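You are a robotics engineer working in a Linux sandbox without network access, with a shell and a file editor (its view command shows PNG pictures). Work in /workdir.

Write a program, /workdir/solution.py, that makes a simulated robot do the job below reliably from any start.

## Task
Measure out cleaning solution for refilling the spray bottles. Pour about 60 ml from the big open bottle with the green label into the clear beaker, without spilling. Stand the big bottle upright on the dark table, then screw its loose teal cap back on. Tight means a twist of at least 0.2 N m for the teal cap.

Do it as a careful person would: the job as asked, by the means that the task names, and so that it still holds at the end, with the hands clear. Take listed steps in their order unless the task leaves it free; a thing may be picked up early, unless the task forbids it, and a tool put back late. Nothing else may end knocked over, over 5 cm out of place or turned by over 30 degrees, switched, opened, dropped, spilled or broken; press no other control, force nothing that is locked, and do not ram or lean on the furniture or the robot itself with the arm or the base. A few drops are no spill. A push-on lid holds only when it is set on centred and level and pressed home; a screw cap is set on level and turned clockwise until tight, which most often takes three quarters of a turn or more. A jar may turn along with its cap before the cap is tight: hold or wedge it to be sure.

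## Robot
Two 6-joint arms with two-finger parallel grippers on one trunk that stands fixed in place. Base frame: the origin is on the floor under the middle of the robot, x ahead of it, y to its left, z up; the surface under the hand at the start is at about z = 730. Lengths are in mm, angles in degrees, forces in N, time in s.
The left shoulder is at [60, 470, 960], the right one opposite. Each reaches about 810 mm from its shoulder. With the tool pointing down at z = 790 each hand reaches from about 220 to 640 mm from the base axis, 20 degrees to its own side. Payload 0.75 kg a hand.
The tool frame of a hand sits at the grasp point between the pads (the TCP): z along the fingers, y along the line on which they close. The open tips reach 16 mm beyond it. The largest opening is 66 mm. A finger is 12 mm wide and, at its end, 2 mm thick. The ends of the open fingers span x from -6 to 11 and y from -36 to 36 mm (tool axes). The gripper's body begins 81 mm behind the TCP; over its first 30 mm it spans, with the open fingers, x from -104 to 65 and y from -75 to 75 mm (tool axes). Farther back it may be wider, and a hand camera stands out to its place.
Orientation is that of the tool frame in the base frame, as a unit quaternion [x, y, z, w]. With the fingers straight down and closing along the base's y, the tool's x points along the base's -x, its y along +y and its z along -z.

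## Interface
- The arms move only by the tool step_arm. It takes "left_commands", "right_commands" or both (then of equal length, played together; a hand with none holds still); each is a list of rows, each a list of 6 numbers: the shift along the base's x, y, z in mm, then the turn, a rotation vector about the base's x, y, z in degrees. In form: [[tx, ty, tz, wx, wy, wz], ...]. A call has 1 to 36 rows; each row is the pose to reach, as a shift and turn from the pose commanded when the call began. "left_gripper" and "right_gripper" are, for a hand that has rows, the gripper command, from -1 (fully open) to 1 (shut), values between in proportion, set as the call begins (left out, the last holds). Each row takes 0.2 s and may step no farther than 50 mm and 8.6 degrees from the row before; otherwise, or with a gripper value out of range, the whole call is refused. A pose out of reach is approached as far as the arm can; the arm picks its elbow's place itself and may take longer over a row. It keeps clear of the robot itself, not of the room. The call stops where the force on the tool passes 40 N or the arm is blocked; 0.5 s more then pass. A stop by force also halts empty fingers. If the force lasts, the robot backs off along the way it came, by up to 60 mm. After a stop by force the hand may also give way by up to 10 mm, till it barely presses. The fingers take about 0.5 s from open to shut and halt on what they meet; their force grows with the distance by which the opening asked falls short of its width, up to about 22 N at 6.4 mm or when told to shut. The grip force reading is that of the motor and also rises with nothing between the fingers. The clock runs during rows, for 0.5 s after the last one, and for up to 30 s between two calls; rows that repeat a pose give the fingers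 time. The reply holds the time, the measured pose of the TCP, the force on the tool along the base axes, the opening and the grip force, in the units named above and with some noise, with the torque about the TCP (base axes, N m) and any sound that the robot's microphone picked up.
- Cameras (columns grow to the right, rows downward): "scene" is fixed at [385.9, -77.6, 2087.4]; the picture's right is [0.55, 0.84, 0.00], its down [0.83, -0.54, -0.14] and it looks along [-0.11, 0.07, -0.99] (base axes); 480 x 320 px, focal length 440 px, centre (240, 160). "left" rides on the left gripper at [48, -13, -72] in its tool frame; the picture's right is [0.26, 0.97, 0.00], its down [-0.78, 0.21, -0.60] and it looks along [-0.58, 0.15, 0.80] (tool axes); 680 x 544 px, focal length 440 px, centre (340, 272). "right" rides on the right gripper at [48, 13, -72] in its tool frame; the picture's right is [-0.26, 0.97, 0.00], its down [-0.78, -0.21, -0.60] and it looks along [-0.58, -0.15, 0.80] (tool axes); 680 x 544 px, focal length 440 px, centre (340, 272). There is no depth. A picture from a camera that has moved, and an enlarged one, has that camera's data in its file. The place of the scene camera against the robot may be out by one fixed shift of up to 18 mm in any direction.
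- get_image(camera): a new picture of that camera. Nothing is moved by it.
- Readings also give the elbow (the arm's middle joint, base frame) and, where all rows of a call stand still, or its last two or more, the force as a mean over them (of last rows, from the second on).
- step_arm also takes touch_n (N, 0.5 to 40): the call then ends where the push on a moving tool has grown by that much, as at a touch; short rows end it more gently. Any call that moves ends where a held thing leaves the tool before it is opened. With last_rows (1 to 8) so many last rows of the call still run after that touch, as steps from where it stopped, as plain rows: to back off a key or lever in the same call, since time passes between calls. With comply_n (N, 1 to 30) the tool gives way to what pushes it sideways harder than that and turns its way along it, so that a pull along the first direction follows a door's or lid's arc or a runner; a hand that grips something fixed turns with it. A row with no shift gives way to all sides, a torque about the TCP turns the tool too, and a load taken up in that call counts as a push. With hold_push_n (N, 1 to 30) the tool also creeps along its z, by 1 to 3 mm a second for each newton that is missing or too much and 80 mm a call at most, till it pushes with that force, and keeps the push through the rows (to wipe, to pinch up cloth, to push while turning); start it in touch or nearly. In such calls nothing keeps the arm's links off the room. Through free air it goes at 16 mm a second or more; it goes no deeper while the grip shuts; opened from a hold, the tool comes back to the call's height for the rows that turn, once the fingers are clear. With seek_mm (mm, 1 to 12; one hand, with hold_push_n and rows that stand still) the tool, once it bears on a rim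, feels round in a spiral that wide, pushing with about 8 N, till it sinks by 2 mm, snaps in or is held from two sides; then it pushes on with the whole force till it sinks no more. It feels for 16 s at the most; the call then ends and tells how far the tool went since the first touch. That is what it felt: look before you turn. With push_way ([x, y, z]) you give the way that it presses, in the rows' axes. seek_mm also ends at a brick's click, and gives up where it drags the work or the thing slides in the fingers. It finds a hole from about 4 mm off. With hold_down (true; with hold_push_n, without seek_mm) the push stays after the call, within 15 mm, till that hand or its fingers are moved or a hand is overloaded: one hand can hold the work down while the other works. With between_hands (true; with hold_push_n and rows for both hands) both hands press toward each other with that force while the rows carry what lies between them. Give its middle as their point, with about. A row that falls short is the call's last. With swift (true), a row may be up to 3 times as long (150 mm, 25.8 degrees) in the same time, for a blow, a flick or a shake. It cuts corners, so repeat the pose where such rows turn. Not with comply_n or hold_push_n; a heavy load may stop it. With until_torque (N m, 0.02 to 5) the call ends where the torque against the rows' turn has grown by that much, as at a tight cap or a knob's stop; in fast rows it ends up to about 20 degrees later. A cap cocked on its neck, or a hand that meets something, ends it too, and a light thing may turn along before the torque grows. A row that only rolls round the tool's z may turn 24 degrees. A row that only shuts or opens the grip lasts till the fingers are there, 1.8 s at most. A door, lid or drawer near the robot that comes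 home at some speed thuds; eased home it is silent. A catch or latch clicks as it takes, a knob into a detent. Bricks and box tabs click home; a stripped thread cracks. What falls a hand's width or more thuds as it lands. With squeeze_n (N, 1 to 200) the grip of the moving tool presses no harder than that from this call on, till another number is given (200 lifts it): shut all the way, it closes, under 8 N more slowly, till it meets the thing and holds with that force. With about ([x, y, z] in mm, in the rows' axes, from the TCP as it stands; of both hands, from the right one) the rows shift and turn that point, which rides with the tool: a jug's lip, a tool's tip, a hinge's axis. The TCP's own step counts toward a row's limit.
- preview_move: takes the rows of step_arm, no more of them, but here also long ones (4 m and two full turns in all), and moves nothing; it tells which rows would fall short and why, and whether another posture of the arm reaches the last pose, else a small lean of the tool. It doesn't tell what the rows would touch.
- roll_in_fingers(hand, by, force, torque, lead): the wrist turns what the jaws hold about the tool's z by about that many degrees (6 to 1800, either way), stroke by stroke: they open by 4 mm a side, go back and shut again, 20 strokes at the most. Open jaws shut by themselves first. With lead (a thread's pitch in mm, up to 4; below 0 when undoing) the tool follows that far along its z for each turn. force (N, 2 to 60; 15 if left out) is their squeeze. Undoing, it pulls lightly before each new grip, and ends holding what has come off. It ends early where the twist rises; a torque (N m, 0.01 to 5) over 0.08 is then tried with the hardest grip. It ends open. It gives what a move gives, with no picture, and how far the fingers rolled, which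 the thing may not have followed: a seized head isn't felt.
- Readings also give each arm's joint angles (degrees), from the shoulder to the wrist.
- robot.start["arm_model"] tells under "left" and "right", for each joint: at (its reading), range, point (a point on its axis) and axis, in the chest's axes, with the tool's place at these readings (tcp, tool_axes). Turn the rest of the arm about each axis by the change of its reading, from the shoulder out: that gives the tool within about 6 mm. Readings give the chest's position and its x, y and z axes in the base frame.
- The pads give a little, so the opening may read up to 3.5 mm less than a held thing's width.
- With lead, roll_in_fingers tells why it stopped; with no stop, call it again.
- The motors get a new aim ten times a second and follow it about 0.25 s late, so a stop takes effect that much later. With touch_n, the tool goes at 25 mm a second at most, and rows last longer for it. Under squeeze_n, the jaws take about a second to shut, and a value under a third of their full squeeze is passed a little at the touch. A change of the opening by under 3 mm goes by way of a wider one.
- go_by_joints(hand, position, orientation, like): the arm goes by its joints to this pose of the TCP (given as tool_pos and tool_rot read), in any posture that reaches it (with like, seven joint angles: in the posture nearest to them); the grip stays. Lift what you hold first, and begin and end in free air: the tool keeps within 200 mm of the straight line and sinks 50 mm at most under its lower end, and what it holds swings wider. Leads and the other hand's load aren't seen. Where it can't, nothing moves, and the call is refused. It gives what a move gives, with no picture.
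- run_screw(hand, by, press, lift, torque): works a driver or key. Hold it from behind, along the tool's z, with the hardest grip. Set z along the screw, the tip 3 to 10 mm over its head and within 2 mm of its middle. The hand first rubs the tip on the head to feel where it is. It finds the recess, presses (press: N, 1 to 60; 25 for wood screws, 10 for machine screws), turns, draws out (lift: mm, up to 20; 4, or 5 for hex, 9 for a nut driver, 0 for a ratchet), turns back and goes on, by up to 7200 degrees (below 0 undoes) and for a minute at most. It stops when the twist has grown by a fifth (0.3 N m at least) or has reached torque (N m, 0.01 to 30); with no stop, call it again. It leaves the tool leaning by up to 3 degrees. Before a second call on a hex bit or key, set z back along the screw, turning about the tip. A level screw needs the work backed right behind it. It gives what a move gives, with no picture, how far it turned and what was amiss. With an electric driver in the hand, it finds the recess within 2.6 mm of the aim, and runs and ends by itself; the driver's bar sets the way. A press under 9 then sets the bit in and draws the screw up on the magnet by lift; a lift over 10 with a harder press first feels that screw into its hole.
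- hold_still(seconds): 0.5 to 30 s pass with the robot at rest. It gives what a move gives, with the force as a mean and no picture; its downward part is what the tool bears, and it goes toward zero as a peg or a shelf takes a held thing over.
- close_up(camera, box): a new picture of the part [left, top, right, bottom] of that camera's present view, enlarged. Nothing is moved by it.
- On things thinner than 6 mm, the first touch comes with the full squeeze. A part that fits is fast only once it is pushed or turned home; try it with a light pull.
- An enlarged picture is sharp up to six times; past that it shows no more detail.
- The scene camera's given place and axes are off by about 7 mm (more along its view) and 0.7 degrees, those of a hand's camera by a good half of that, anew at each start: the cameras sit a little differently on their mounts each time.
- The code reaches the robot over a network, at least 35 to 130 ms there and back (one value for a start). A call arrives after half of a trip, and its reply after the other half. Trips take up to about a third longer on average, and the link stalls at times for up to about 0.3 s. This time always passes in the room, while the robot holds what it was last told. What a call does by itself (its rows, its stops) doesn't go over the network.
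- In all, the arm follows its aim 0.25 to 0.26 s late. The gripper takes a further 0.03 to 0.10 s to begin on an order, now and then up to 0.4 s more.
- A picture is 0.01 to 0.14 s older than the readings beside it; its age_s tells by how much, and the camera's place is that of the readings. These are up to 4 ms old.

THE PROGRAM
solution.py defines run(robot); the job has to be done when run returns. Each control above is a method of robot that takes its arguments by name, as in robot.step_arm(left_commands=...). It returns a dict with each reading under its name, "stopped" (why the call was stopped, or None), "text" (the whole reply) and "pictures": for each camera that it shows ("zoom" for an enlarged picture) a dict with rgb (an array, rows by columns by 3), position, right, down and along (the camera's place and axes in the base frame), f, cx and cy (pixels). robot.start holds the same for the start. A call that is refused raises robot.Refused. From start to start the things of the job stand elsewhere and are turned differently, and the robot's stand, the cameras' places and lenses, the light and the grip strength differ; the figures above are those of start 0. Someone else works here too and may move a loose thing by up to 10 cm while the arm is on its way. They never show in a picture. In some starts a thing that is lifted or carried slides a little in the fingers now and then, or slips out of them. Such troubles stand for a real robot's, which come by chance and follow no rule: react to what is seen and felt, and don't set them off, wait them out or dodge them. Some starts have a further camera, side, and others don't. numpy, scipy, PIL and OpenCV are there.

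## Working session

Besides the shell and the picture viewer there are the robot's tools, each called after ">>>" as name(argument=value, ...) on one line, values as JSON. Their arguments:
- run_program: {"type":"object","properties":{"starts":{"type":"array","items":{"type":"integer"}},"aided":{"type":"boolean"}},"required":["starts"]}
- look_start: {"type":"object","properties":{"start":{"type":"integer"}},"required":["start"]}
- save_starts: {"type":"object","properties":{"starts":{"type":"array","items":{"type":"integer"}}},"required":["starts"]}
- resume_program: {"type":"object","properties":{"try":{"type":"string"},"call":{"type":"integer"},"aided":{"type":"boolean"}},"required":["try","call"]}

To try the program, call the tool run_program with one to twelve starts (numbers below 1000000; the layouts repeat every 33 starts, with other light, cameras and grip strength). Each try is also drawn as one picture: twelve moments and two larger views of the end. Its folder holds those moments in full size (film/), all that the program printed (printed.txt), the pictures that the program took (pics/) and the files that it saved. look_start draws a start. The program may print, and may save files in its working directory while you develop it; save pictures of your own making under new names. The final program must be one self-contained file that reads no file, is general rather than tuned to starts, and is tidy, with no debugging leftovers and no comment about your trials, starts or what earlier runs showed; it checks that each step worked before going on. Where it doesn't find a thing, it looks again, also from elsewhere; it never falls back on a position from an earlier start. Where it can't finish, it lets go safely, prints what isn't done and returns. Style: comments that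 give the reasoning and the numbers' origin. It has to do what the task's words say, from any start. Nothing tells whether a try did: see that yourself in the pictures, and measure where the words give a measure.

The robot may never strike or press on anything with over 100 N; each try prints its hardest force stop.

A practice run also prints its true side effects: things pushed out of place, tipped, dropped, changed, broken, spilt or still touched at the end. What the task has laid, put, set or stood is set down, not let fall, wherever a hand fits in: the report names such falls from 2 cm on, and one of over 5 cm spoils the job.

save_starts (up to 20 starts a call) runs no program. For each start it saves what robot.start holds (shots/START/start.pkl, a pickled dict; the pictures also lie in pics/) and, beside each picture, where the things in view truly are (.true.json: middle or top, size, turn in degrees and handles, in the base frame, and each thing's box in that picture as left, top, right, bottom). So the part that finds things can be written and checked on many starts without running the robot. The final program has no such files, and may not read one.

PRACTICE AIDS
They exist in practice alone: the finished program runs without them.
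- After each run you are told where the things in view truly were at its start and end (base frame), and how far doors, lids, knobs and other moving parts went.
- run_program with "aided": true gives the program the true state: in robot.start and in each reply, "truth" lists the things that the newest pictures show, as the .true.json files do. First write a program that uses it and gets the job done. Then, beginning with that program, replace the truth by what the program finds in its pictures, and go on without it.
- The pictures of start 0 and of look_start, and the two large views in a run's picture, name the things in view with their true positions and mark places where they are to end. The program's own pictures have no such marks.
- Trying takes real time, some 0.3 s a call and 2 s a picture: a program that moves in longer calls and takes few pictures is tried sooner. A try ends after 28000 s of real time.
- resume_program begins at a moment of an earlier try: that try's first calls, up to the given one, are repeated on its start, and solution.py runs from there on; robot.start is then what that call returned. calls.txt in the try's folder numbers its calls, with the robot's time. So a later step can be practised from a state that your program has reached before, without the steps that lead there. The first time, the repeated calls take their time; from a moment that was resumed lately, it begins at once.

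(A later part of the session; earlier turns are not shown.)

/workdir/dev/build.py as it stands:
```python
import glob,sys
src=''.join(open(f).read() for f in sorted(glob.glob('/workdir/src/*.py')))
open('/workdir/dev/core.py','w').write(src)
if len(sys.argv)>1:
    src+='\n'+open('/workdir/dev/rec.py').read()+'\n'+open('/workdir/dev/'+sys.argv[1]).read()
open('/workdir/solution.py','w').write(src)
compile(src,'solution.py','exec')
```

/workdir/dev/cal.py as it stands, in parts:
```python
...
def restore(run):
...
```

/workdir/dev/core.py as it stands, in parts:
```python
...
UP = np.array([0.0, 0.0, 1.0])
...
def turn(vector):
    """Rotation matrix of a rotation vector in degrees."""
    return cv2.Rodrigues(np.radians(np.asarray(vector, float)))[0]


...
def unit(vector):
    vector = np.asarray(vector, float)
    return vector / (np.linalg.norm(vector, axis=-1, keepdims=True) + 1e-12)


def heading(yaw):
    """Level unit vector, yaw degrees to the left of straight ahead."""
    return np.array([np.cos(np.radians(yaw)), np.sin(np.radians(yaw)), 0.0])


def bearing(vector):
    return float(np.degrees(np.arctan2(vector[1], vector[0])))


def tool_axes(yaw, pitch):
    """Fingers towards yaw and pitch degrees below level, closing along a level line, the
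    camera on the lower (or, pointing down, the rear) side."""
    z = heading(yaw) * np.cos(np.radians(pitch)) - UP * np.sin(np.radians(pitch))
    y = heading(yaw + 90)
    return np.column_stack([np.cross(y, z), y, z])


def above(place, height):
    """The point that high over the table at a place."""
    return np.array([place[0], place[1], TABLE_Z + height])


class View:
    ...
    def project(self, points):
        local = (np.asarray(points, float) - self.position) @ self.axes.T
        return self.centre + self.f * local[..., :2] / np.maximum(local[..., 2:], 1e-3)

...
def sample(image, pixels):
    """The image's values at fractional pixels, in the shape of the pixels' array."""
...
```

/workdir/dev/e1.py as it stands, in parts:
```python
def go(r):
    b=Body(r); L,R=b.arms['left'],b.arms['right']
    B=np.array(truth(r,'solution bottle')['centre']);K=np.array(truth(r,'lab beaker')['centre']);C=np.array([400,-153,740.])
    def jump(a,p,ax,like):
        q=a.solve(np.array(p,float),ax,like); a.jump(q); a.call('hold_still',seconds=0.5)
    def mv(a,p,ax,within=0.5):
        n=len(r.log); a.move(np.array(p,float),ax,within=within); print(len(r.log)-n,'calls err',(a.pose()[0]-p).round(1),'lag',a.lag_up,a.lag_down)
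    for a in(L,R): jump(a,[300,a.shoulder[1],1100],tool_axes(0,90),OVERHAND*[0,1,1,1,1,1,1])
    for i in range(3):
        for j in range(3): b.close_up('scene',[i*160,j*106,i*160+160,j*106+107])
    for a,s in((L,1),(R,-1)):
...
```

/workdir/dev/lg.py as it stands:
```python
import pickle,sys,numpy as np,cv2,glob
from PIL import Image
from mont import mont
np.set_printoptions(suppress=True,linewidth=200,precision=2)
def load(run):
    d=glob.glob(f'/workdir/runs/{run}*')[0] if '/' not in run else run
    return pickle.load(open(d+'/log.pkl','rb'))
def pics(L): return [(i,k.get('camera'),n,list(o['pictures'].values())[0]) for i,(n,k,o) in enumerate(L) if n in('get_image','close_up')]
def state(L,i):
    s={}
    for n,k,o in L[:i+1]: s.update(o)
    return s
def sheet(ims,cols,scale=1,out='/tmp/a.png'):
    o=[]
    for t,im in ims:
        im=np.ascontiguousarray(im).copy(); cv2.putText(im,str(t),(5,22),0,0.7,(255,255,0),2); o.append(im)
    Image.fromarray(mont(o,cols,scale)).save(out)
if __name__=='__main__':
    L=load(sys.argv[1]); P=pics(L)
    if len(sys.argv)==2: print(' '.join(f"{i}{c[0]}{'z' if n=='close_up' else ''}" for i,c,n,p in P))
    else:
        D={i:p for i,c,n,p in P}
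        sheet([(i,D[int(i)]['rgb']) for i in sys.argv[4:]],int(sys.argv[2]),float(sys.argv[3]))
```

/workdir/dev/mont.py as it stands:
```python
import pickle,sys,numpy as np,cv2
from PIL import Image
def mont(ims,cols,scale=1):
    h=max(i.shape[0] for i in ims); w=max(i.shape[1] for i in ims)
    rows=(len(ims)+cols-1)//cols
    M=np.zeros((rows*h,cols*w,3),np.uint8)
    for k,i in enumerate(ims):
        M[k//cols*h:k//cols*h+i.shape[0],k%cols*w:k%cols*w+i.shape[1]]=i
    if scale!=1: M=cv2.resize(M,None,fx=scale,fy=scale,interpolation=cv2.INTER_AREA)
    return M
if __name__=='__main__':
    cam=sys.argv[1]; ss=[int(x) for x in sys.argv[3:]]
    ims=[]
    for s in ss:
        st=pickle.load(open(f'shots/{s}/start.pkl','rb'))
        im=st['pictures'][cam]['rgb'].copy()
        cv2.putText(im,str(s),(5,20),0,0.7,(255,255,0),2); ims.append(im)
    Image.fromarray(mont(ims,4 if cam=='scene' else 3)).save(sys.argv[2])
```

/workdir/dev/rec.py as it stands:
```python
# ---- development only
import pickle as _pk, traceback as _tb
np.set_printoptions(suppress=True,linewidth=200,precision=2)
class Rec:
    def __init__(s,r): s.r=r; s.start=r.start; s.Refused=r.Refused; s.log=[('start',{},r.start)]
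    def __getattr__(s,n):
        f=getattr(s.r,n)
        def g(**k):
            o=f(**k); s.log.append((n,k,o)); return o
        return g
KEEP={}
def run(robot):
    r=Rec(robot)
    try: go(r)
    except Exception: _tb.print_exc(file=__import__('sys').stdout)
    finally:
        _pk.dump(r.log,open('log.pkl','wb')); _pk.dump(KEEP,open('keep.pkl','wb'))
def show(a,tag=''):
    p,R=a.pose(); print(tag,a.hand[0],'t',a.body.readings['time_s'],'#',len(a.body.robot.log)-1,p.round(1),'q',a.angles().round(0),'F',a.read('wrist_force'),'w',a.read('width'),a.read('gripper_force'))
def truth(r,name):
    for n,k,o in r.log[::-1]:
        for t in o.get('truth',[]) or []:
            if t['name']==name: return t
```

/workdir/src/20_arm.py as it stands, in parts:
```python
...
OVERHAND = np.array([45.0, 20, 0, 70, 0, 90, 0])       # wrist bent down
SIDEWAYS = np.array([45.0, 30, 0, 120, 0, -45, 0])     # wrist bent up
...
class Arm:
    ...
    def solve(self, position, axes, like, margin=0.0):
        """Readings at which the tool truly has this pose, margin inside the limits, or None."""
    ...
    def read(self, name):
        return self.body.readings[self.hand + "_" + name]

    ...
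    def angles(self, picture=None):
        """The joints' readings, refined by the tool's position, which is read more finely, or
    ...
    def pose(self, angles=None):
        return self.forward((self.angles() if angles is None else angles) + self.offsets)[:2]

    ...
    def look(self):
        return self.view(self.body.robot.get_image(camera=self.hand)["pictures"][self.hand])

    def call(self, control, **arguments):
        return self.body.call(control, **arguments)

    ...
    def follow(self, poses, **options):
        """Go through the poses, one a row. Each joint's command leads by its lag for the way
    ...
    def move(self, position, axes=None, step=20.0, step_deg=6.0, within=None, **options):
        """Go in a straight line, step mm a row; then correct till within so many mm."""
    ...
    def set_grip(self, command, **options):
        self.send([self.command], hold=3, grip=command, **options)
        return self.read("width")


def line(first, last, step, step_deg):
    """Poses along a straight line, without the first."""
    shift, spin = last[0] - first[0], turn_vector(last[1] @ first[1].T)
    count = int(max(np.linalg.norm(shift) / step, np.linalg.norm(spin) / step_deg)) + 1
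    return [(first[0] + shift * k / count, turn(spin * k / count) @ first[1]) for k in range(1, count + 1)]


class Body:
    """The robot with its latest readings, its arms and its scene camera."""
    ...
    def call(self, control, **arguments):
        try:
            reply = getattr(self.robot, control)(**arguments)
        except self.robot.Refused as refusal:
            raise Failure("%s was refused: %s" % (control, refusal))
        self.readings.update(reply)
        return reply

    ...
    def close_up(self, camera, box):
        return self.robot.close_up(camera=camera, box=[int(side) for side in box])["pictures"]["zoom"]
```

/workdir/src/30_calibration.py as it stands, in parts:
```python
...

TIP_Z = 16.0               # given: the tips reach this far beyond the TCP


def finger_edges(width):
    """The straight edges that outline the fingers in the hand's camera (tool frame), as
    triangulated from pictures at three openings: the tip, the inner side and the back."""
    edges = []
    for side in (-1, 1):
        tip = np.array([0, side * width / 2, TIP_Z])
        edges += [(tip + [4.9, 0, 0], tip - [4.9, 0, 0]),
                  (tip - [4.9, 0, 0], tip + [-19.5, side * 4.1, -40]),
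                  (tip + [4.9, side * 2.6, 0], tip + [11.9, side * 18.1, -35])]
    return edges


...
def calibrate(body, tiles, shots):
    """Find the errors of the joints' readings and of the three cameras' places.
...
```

```bash
cd /workdir; python3 - <<'E'
s=open('src/30_calibration.py').read()
s=s.replace("tip = np.array([0, side * width / 2, TIP_Z])","tip = np.array([TIP_X, side * width / 2, TIP_Z])")
s=s.replace('''beyond the TCP
''','''beyond the TCP
TIP_X = 3.7                # their middle lies this far to the camera's side of it (measured)
''',1)
open('src/30_calibration.py','w').write(s)
E
python3 dev/build.py e1.py; python3 dev/cal.py 007; cat > dev/t.py <<'E'
from cal import *
L,b,view=restore('007')
# rectify side views to the vertical plane through the bottle axis
B=np.array([527,-10,730.]); ims=[]
def rect(v,B,h0,h1,half,s):
    d=B-v.position; d[2]=0; d=unit(d); side=np.cross(UP,d)
    hh,ww=np.mgrid[h1:h0:-s,-half:half:s]; im=sample(v.rgb,v.project(B+hh[...,None]*UP+ww[...,None]*side))
    im=np.clip(255*(im/200)**0.7,0,255).astype(np.uint8)
    for h in range(h0,h1,10): cv2.line(im,(0,int((h1-h)/s)),(15,int((h1-h)/s)),(255,0,0)); cv2.putText(im,str(h),(16,int((h1-h)/s)+4),0,.4,(255,0,0))
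    for w in(-32,0,32): 
        for y in range(0,im.shape[0],20): cv2.line(im,(int((w+half)/s),y),(int((w+half)/s),y+4),(255,0,0))
    return im
for i in(85,95,105,108,169): 
    v=view(i); print(v.position); ims.append((i,rect(v,B if i<160 else np.array([414,119,730.]),-10,170,45,.25)))
sheet(ims,5)
E
python3 dev/t.py
```

```text
16.492531538009644
[-7.1   1.03 -2.25 -0.37 -0.02  0.25]
[-0.85 -0.01 -0.15  1.75  0.85  1.52  2.12 -4.71 -5.78 -0.64  0.1   0.39]
[-0.17  0.22 -0.34  0.9  -0.65  1.9   3.77  0.51 -4.32  0.   -0.25  0.48]
[189, 132, 116, 110, 91, 74, 188, 25, 76, 70, 108, 54, 162, 27]
l [-0.35 -0.12] [0.56 0.63] | r [0.02 0.1 ] [0.32 0.51] | l [ 0.31 -0.39] [0.53 0.62] | l [0.23 0.27] [0.43 0.5 ] | l [0.51 0.14] [0.6  0.55] | l [ 0.05 -0.  ] [0.56 0.72] | l [0.05 0.12] [0.51 0.47] | l [-0.66 -0.18] [0.79 0.7 ] | r [-0.08  0.02] [0.4  0.41] | r [-0.12 -0.5 ] [0.82 0.65] | r [-0.38 -0.03] [0.35 0.48] | r [ 0.24 -0.26] [0.51 0.43] | r [0.06 0.15] [0.4  0.98] | r [0.44 0.05] [0.42 0.45] | [array([ 50.16, -17.08, -78.62]), array([ 52.82,  14.33, -75.74])]
[ 348.   -167.29  845.45]
[ 361.64 -154.6   823.  ]
[ 402.63 -111.77  830.56]
[ 402.62 -111.96  830.26]
[269.36 246.05 834.07]
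```

View /tmp/a.png

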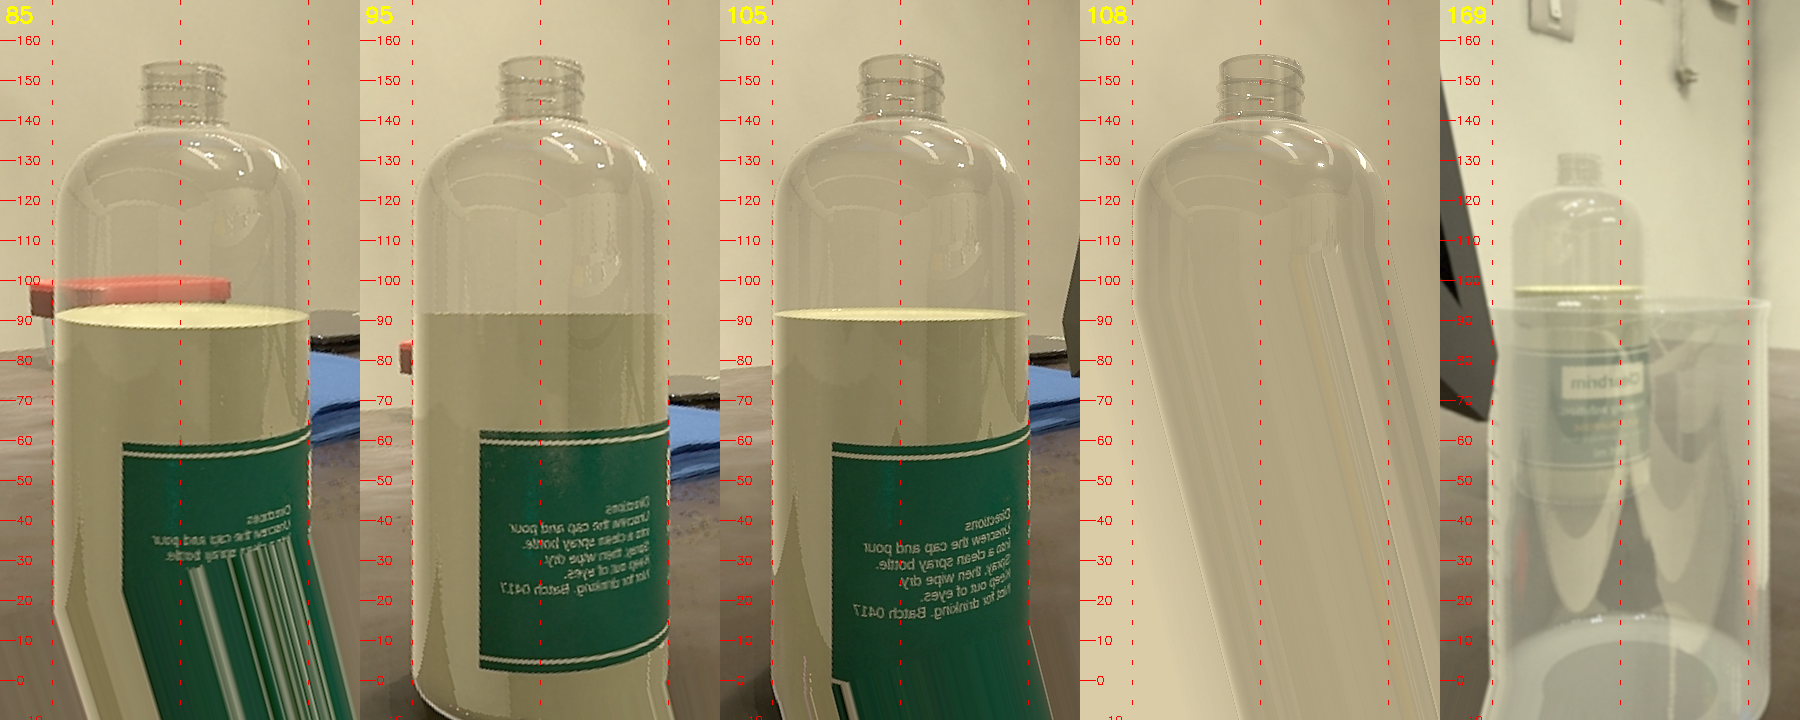

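```bash
cd /workdir
cat >> dev/rec.py <<'E'
def survey_cached(b):
    import hashlib,os
    r=b.robot; key='/workdir/dev/cache_'+str(int(r.start['pictures']['scene']['position'][0]*10))+'_'+str(int(r.start['pictures']['scene']['position'][1]*10))+'.pkl'
    L,R=b.arms['left'],b.arms['right']
    shots=[(a,a.angles(),r.start['pictures'][a.hand]) for a in(L,R)]
    def park(a): a.jump(a.solve(np.array([300,a.shoulder[1],1100]),tool_axes(0,90),OVERHAND*[0,1,1,1,1,1,1]))
    for a in(L,R): park(a)
    if os.path.exists(key):
        b.scene.position,b.scene.axes,A=_pk.load(open(key,'rb'))
        for a,x in zip(b.arms.values(),A): a.offsets,a.camera_place,a.camera_axes=x
        return
    tiles=[b.close_up('scene',[i*160,j*106,i*160+160,j*106+107]) for i in range(3) for j in range(3)]
    for a,s in((L,1),(R,-1)):
        for x,y,z,yaw,pitch in((380,330,1050,-30,100),(450,200,1000,-90,105),(400,100,1030,-10,105),(380,200,1000,-130,95),(420,130,960,-50,75)):
            a.jump(a.solve(np.array([x,s*y,z]),tool_axes(s*yaw,pitch),OVERHAND)); a.call('hold_still',seconds=0.5); p=a.look().picture; shots.append((a,a.angles(p),p))
        park(a)
    calibrate(b,tiles,shots)
    x=(b.scene.position,b.scene.axes,[(a.offsets,a.camera_place,a.camera_axes) for a in b.arms.values()])
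    KEEP['cal']=x
    try: _pk.dump(x,open(key,'wb'))
    except Exception as e: print('no cache',e, key)
E
cat > dev/e2.py <<'E'
def go(r):
    b=Body(r); L,R=b.arms['left'],b.arms['right']
    B=np.array(truth(r,'solution bottle')['centre']);K=np.array(truth(r,'lab beaker')['centre'])
    survey_cached(b); KEEP['cal']=(b.scene.position,b.scene.axes,[(a.offsets,a.camera_place,a.camera_axes) for a in b.arms.values()])
    def jump(a,p,ax,like): a.jump(a.solve(np.array(p,float),ax,like))
    yaw=bearing(B-L.shoulder); ax=tool_axes(yaw,12); G=above(B,78)+8*heading(yaw)
    jump(L,above(B,250)-80*heading(yaw),ax,SIDEWAYS)
    L.move(G-75*heading(yaw),ax,within=1); L.look(); show(L)
    L.move(G-45*heading(yaw),ax,step=6,within=0.7); L.look(); show(L)
    L.move(G,ax,step=3); L.look(); show(L); print(G,truth(r,'solution bottle'))
    L.set_grip(1); L.look(); show(L); print(truth(r,'solution bottle'))
    p,A=L.pose(); foot=A.T@(above(B,0)-p); axis=A.T@UP
    L.move(G+[0,0,40],ax,step=8,within=1); L.look(); show(L); print(truth(r,'solution bottle'),L.lag_up,L.lag_down)
    L.move(G+[0,0,130],ax,step=15)
    oy=bearing(K-R.shoulder); jump(R,above(K,250)-230*heading(oy),tool_axes(oy,30),SIDEWAYS)
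    R.move(above(K,110)-170*heading(oy),tool_axes(oy,40)); show(R); R.look()
    py=bearing(K-L.shoulder); d=heading(py-90); A0=tool_axes(py,12)
    def pour_pose(t,h):
        Q=turn(np.cross(UP,d)*t); A=Q@A0
        lip=foot+axis*155.5+A0.T@d*9.5
        return above(K,h)-5*d-A@lip,A
    L.move(*pour_pose(0,280),step=15); show(L)
    L.follow([pour_pose(t,np.interp(t,[0,30,50,65],[280,230,175,145])) for t in np.arange(3,66.1,3)]); show(L)
    def obs(tag):
        v=R.look(); u=v.project(above(K,75)); b.close_up('right',[u[0]-170,max(0,u[1]-136),u[0]+170,max(0,u[1]-136)+272]); show(L,tag); print('   ',truth(r,'solution bottle'),repr(b.readings['text'][-150:]) if 'sound' in b.readings['text'] else '')
    obs('66'); L.look()
    for t in np.arange(68,80.1,2):
        L.follow([pour_pose(t,140)],hold=5); obs(str(t))
    L.look(); r.get_image(camera='scene')
    for k in range(2): L.call('hold_still',seconds=3); obs('wait')
    L.follow([pour_pose(t,np.interp(t,[0,30,50,65,80],[280,230,175,145,140])) for t in np.arange(75,-1,-5)]); obs('back')
    S=np.array([400,-60]); yaw=bearing(above(S,0)-L.shoulder); ax=tool_axes(yaw,12)
    L.move(above(S,125)-ax@foot,ax,step=15); L.move(above(S,15)-ax@foot,ax,step=15,within=1); show(L); L.look(); print(truth(r,'solution bottle'))
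    for h in(8,4,0,-3,-6):
        L.move(above(S,h)-ax@foot,ax,step=3); L.look(); show(L,str(h)); print(truth(r,'solution bottle'))
    L.set_grip(-1); L.look(); show(L); print(truth(r,'solution bottle'))
    obs('end')
E
python3 dev/build.py e2.py
```

```text
(no output)
```

>>> run_program(starts=[22], aided=true)

```text
start 22: the program ran to its end; ended at 115 s after 91 calls; force stops 1, the hardest at 48 N; side effects: solution bottle tipped; solution bottle is still touched; beaker is still touched; solution bottle does not stay where it was left; picture: runs/008_start22/film.png
truly, at the start (base frame, mm): solution bottle middle [358.0, -26.0, 808.0], turned -93.0 degrees; lab beaker middle [527.0, 71.0, 777.0], turned 7.0 degrees; dark table top [600.0, 92.0, 730.0], turned 180.0 degrees; flip lid of the solution bottle middle [391.0, -200.0, 750.0], turned to -0.0 degrees (shut 0.0, open 150.0); teal cap middle [391.0, -200.0, 740.0], turned 180.0 degrees; white spray button middle [504.0, -355.0, 839.0], slid to -0.0 (shut 0.0, open 5.0); white spray head middle [504.0, -355.0, 807.0], turned 70.0 degrees
truly, at the end (base frame, mm): solution bottle middle [581.0, 123.0, 871.0], turned -33.0 degrees; lab beaker middle [538.0, 75.0, 784.0], turned 5.0 degrees; dark table top [600.0, 92.0, 730.0], turned 180.0 degrees; flip lid of the solution bottle middle [391.0, -200.0, 750.0], turned to -0.0 degrees (shut 0.0, open 150.0); folded duster middle [699.0, 285.0, 741.0]; white spray button middle [504.0, -355.0, 839.0], slid to -0.0 (shut 0.0, open 5.0); white spray head middle [504.0, -355.0, 807.0], turned 70.0 degrees; white-topped spray bottle middle [504.0, -355.0, 777.0], turned 70.0 degrees; pink spray button middle [574.0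, -381.0, 837.0], slid to -0.0 (shut 0.0, open 5.0); pink spray head middle [574.0, -381.0, 805.0], turned -140.0 degrees; pink-topped spray bottle middle [574.0, -381.0, 776.0], turned -140.0 degrees; purple spray button middle [630.0, -373.0, 837.0], slid to -0.0 (shut 0.0, open 5.0); purple spray head middle [630.0, -373.0, 805.0], turned -30.0 degrees; purple-topped spray bottle middle [630.0, -373.0, 776.0], turned -30.0 degrees; small white funnel middle [730.0, 470.0, 760.0], turned 180.0 degrees; lid middle [930.0, 330.0, 789.0], turned -90.0 degrees
truly, parts that move: flip lid of the solution bottle turns from 0 (shut) to 150 (open) degrees: -0 at the start, -0 to -0 on the way, -0 at the end; white spray button slides from 0 (shut) to 5 (open) mm: -0 at the start, -0 to -0 on the way, -0 at the end; green spray button slides from 0 (shut) to 5 (open) mm: -0 at the start, -0 to -0 on the way, -0 at the end; dip tube of the green head turns from -32 (shut) to 32 (open) degrees: -0.1 at the start, -0.1 to -0.1 on the way, -0.1 at the end; pink spray button slides from 0 (shut) to 5 (open) mm: -0 at the start, -0 to -0 on the way, -0 at the end; dip tube of the white head turns from -32 (shut) to 32 (open) degrees: -0.1 at the start, -0.1 to -0.1 on the way, -0.1 at the end; purple spray button slides from 0 (shut) to 5 (open) mm: -0 at the start, -0 to -0 on the way, -0 at the end; blue spray button slides from 0 (shut) to 5 (open) mm: -0 at the start, -0 to -0 on the way, -0 at the end
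11.   3.  -6.   2.] F [-13.3, -16.8, 6.8] w 65.8 0.0
 l t 96.3 # 70 [542.1  78.6 928.9] q [ 40.  32.   0. 102.  -7. -33.   1.] F [-14.9, 12.2, 2.2] w 59.7 31.9
 l t 101.7 # 71 [590.4 126.8 869.8] q [ 36.  46.   0.  98.   5. -53. -72.] F [-11.3, 9.4, 13.3] w 59.5 31.8
66 l t 101.7 # 73 [590.4 126.8 869.8] q [ 36.  46.   0.  98.   5. -53. -72.] F [-11.3, 9.4, 13.3] w 59.5 31.8
    {'name': 'solution bottle', 'centre': [584.0, 122.0, 870.0], 'size': [64.0, 64.0, 156.0], 'yaw': -43.0, 'tilt': 67, 'foot_top_z': [797.0, 942.0]} 
68.0 l t 103.9 # 77 [591.2 128.4 870.7] q [ 36.  47.   0.  98.   5. -54. -74.] F [-8.3, 8.2, 21.8] w 59.5 31.8
    {'name': 'solution bottle', 'centre': [584.0, 124.0, 871.0], 'size': [64.0, 64.0, 156.0], 'yaw': -40.0, 'tilt': 69, 'foot_top_z': [800.0, 941.0]} 
70.0 l t 106.0 # 80 [590.9 127.7 871.2] q [ 36.  47.   0.  98.   5. -54. -76.] F [-7.6, 9.8, 25.8] w 59.3 31.7
    {'name': 'solution bottle', 'centre': [584.0, 123.0, 871.0], 'size': [64.0, 64.0, 156.0], 'yaw': -39.0, 'tilt': 71, 'foot_top_z': [803.0, 940.0]} 
72.0 l t 108.2 # 83 [591.6 129.1 871. ] q [ 36.  47.   0.  98.   5. -54. -78.] F [-3.7, 7.9, 28.7] w 59.3 31.6
    {'name': 'solution bottle', 'centre': [585.0, 124.0, 871.0], 'size': [64.0, 64.0, 156.0], 'yaw': -37.0, 'tilt': 72, 'foot_top_z': [804.0, 937.0]} 
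74.0 l t 110.4 # 86 [590.4 127.9 870.8] q [ 36.  47.   0.  98.   5. -54. -80.] F [3.2, 3.5, 34.4] w 59.3 31.7
    {'name': 'solution bottle', 'centre': [583.0, 123.0, 871.0], 'size': [64.0, 64.0, 156.0], 'yaw': -35.0, 'tilt': 74, 'foot_top_z': [806.0, 935.0]} 
76.0 l t 112.5 # 89 [587.3 126.1 871.9] q [ 37.  47.   0.  99.   5. -55. -83.] F [3.4, 1.1, 37.7] w 59.3 30.9
    {'name': 'solution bottle', 'centre': [580.0, 122.0, 872.0], 'size': [64.0, 64.0, 156.0], 'yaw': -33.0, 'tilt': 77, 'foot_top_z': [810.0, 933.0]} 
Traceback (most recent call last):
  File "solution.py", line 543, in run
    try: go(r)
         ~~^^^
  File "solution.py", line 602, in go
    L.follow([pour_pose(t,140)],hold=5); obs(str(t))
    ~~~~~~~~^^^^^^^^^^^^^^^^^^^^^^^^^^^
  File "solution.py", line 262, in follow
    reply = self.send(commands, **options)
  File "solution.py", line 230, in send
    raise Failure("the %s arm was stopped: %s" % (self.hand, reply["stopped"] or reply["text"]))
<run_path>.Failure: the left arm was stopped: stopped in row 2 (left hand): the force on the tool passed its limit at 48 N (the readings are from after the stop); the commanded pose is now the measured one
```

```bash
cd /workdir; head -16 runs/008_start22/printed.txt | cut -c1-220; python3 dev/lg.py 008; ls dev/cache*; python3 - <<'E'
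import sys; sys.path.insert(0,'dev')
from lg import *
L=load('008'); P=pics(L); P=P[-21:]
sheet([(i,p['rgb']) for i,c,n,p in P if c=='left' or (n=='close_up' and i>70)][-12:],4,0.7)
E
```

```text
 l t 63.7 # 47 [323.1  30.8 807.7] q [ 61.  43.   0. 124.  -2. -66.  -3.] F [-4.9, 6.4, 11.4] w 66.1 0.1
 l t 71.1 # 54 [338.5   5.5 807.8] q [ 61.  44.   0. 118.  -2. -61.  -3.] F [5.0, -7.8, -15.4] w 66.1 0.1
 l t 75.3 # 56 [363.1 -31.6 807.6] q [ 60.  47.   0. 107.  -2. -53.  -3.] F [-7.1, 12.6, 8.2] w 66.1 0.1
[362.12 -32.86 808.  ] {'name': 'solution bottle', 'centre': [360.0, -29.0, 808.0], 'size': [64.0, 64.0, 156.0], 'yaw': -100.0, 'tilt': 0, 'foot_top_z': [730.0, 885.0]}
 l t 77.1 # 58 [363.6 -32.1 807.5] q [ 60.  47.   0. 107.  -2. -53.  -3.] F [-7.2, 10.3, 10.5] w 60.0 33.3
{'name': 'solution bottle', 'centre': [358.0, -30.0, 808.0], 'size': [64.0, 64.0, 156.0], 'yaw': -101.0, 'tilt': 0, 'foot_top_z': [730.0, 886.0]}
 l t 84.6 # 65 [361.4 -33.6 848.6] q [ 60.  41.   0. 109.  -3. -49.  -3.] F [-7.2, 10.1, 6.7] w 60.0 32.9
{'name': 'solution bottle', 'centre': [356.0, -32.0, 849.0], 'size': [64.0, 64.0, 156.0], 'yaw': -101.0, 'tilt': 0, 'foot_top_z': [771.0, 927.0]} [ 0.07 -0.6   0.   -0.13  0.12 -0.55  0.3 ] [-0.12 -3.26  0.   -0.97  0.12
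 r t 92.5 # 68 [419.1 -60.9 843.2] q [ 47.  28.   0. 111.   3.  -6.   2.] F [-13.3, -16.8, 6.8] w 65.8 0.0
 l t 96.3 # 70 [542.1  78.6 928.9] q [ 40.  32.   0. 102.  -7. -33.   1.] F [-14.9, 12.2, 2.2] w 59.7 31.9
 l t 101.7 # 71 [590.4 126.8 869.8] q [ 36.  46.   0.  98.   5. -53. -72.] F [-11.3, 9.4, 13.3] w 59.5 31.8
66 l t 101.7 # 73 [590.4 126.8 869.8] q [ 36.  46.   0.  98.   5. -53. -72.] F [-11.3, 9.4, 13.3] w 59.5 31.8
    {'name': 'solution bottle', 'centre': [584.0, 122.0, 870.0], 'size': [64.0, 64.0, 156.0], 'yaw': -43.0, 'tilt': 67, 'foot_top_z': [797.0, 942.0]} 
68.0 l t 103.9 # 77 [591.2 128.4 870.7] q [ 36.  47.   0.  98.   5. -54. -74.] F [-8.3, 8.2, 21.8] w 59.5 31.8
    {'name': 'solution bottle', 'centre': [584.0, 124.0, 871.0], 'size': [64.0, 64.0, 156.0], 'yaw': -40.0, 'tilt': 69, 'foot_top_z': [800.0, 941.0]} 
70.0 l t 106.0 # 80 [590.9 127.7 871.2] q [ 36.  47.   0.  98.   5. -54. -76.] F [-7.6, 9.8, 25.8] w 59.3 31.7
3sz 4sz 5sz 6sz 7sz 8sz 9sz 10sz 11sz 14l 17l 20l 23l 26l 30r 33r 36r 39r 42r 47l 54l 56l 58l 65l 69r 72r 73rz 74l 76r 77rz 79r 80rz 82r 83rz 85r 86rz 88r 89rz
dev/cache_3629_359.pkl
```

View /tmp/a.png

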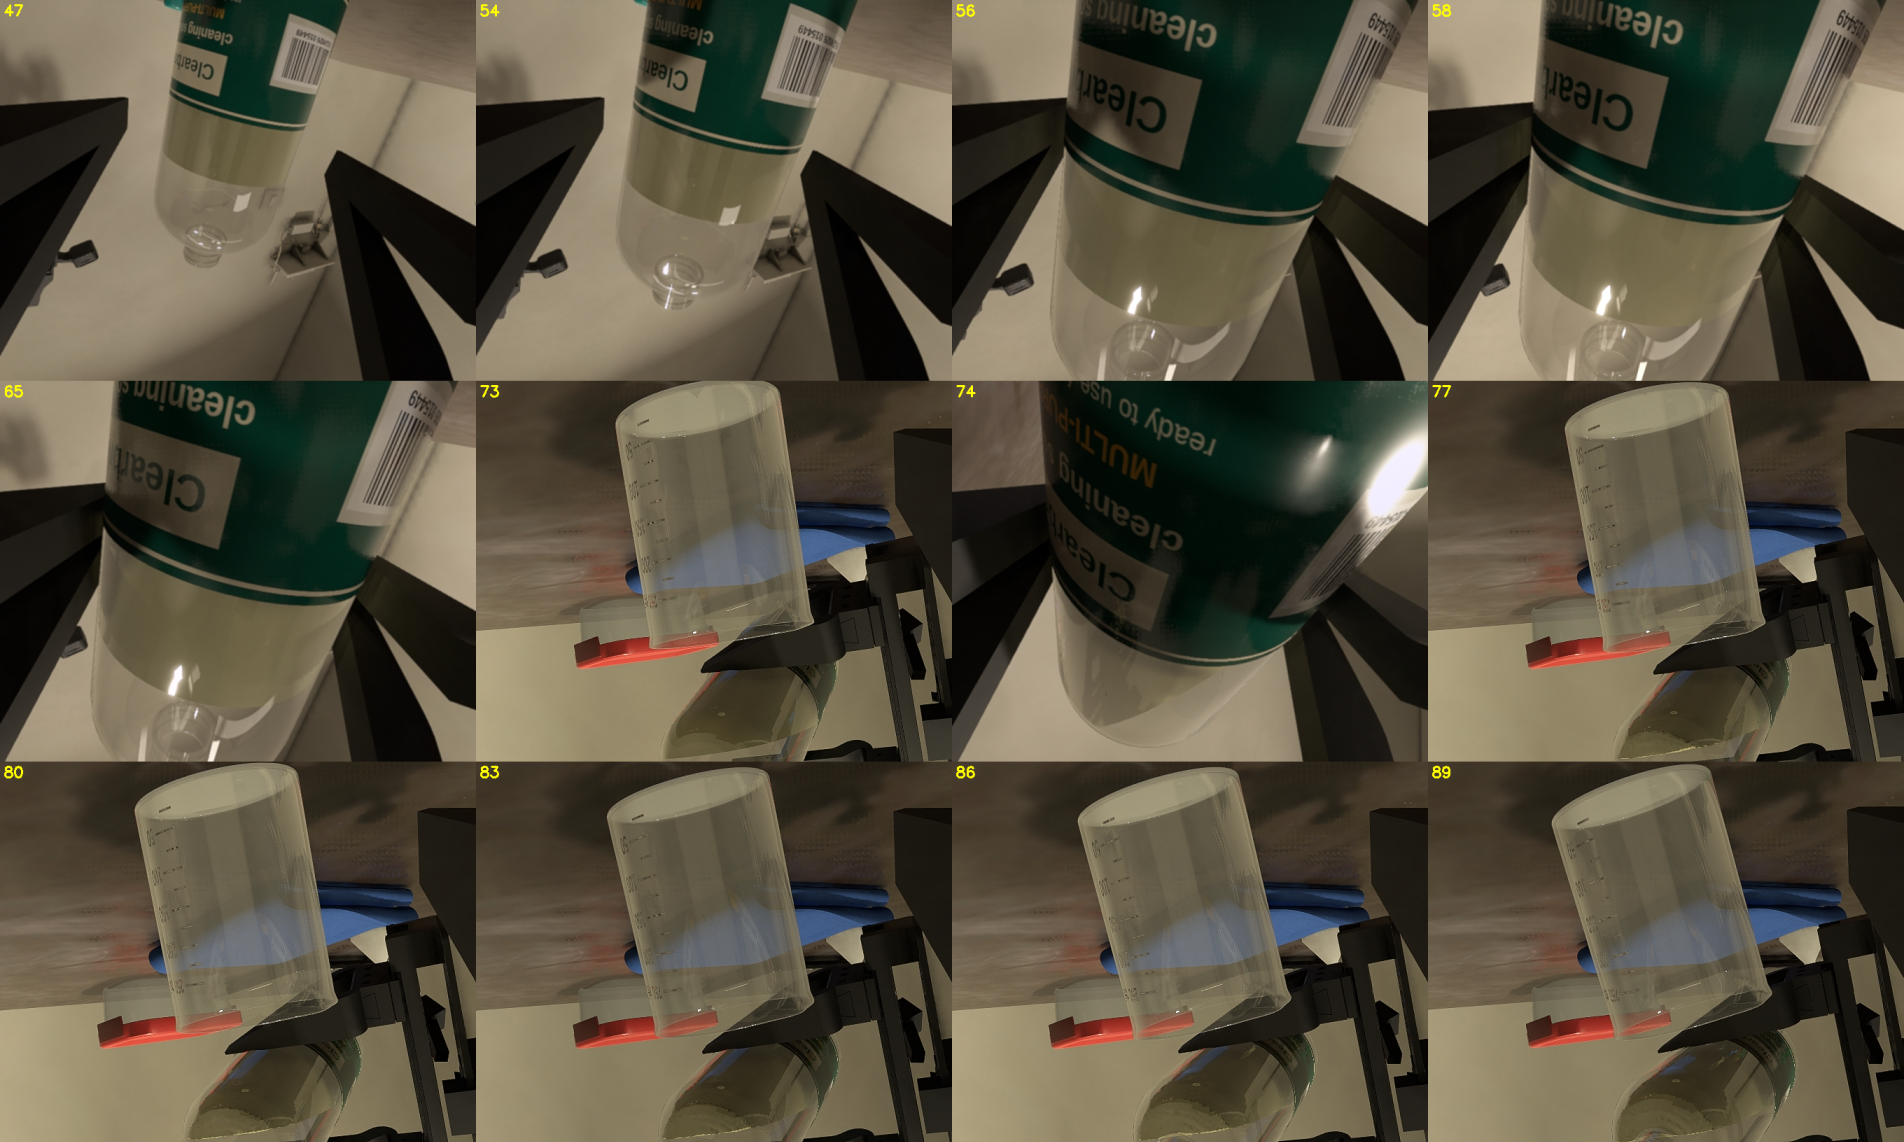

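```bash
cd /workdir; ls -la . src dev runs
```

```text
.:
total 68
drwxr-xr-x  8 agent agent  4096 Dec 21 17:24 .
drwxr-xr-x 22 root  root   4096 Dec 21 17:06 ..
drwxr-xr-x  3 agent agent  4096 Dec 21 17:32 dev
drwxr-xr-x  2 agent agent  4096 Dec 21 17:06 pics
drwxr-xr-x  9 agent agent  4096 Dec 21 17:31 runs
drwxr-xr-x 42 agent agent  4096 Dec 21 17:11 shots
-rw-r--r--  1 agent agent 31151 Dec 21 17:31 solution.py
drwxr-xr-x  2 agent agent  4096 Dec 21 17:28 src
drwxr-xr-x  3 agent agent  4096 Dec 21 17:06 start0

dev:
total 112
drwxr-xr-x 3 agent agent  4096 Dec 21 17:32 .
drwxr-xr-x 8 agent agent  4096 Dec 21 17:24 ..
drwxr-xr-x 2 agent agent  4096 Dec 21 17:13 __pycache__
-rw-r--r-- 1 agent agent   329 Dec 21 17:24 build.py
-rw-r--r-- 1 agent agent   774 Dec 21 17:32 cache_3629_359.pkl
-rw-r--r-- 1 agent agent  1610 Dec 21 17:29 cal.py
-rw-r--r-- 1 agent agent  1119 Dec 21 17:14 chk.py
-rw-r--r-- 1 agent agent 26262 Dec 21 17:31 core.py
-rw-r--r-- 1 agent agent  2240 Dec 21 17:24 e1.py
-rw-r--r-- 1 agent agent  2590 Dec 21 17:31 e2.py
-rw-r--r-- 1 agent agent  2280 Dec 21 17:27 fing.py
-rw-r--r-- 1 agent agent  2253 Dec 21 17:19 fit1.py
-rw-r--r-- 1 agent agent  1188 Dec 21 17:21 fric.py
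-rw-r--r-- 1 agent agent  1027 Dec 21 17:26 lg.py
-rw-r--r-- 1 agent agent  3251 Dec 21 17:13 lib0.py
-rw-r--r-- 1 agent agent   348 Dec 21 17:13 m.py
-rw-r--r-- 1 agent agent   788 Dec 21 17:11 mont.py
-rw-r--r-- 1 agent agent  1502 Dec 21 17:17 ortho.py
-rw-r--r-- 1 agent agent  2297 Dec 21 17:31 rec.py
-rw-r--r-- 1 agent agent  3168 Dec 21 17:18 reg.py
-rw-r--r-- 1 agent agent   848 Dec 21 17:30 t.py
-rw-r--r-- 1 agent agent   762 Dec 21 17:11 tab.py

runs:
total 36
drwxr-xr-x 9 agent agent 4096 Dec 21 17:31 .
drwxr-xr-x 8 agent agent 4096 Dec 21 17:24 ..
drwxr-xr-x 3 agent agent 4096 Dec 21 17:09 002_start1
drwxr-xr-x 4 agent agent 4096 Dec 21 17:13 004_start1
drwxr-xr-x 4 agent agent 4096 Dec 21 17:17 005_start8
drwxr-xr-x 4 agent agent 4096 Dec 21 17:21 006_start21
drwxr-xr-x 4 agent agent 4096 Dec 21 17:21 006_start8
drwxr-xr-x 4 agent agent 4096 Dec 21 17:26 007_start12
drwxr-xr-x 4 agent agent 4096 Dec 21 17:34 008_start22

src:
total 36
drwxr-xr-x 2 agent agent  4096 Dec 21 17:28 .
drwxr-xr-x 8 agent agent  4096 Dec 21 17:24 ..
-rw-r--r-- 1 agent agent  3390 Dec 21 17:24 10_geometry.py
-rw-r--r-- 1 agent agent 11652 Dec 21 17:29 20_arm.py
-rw-r--r-- 1 agent agent 11220 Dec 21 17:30 30_calibration.py
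```

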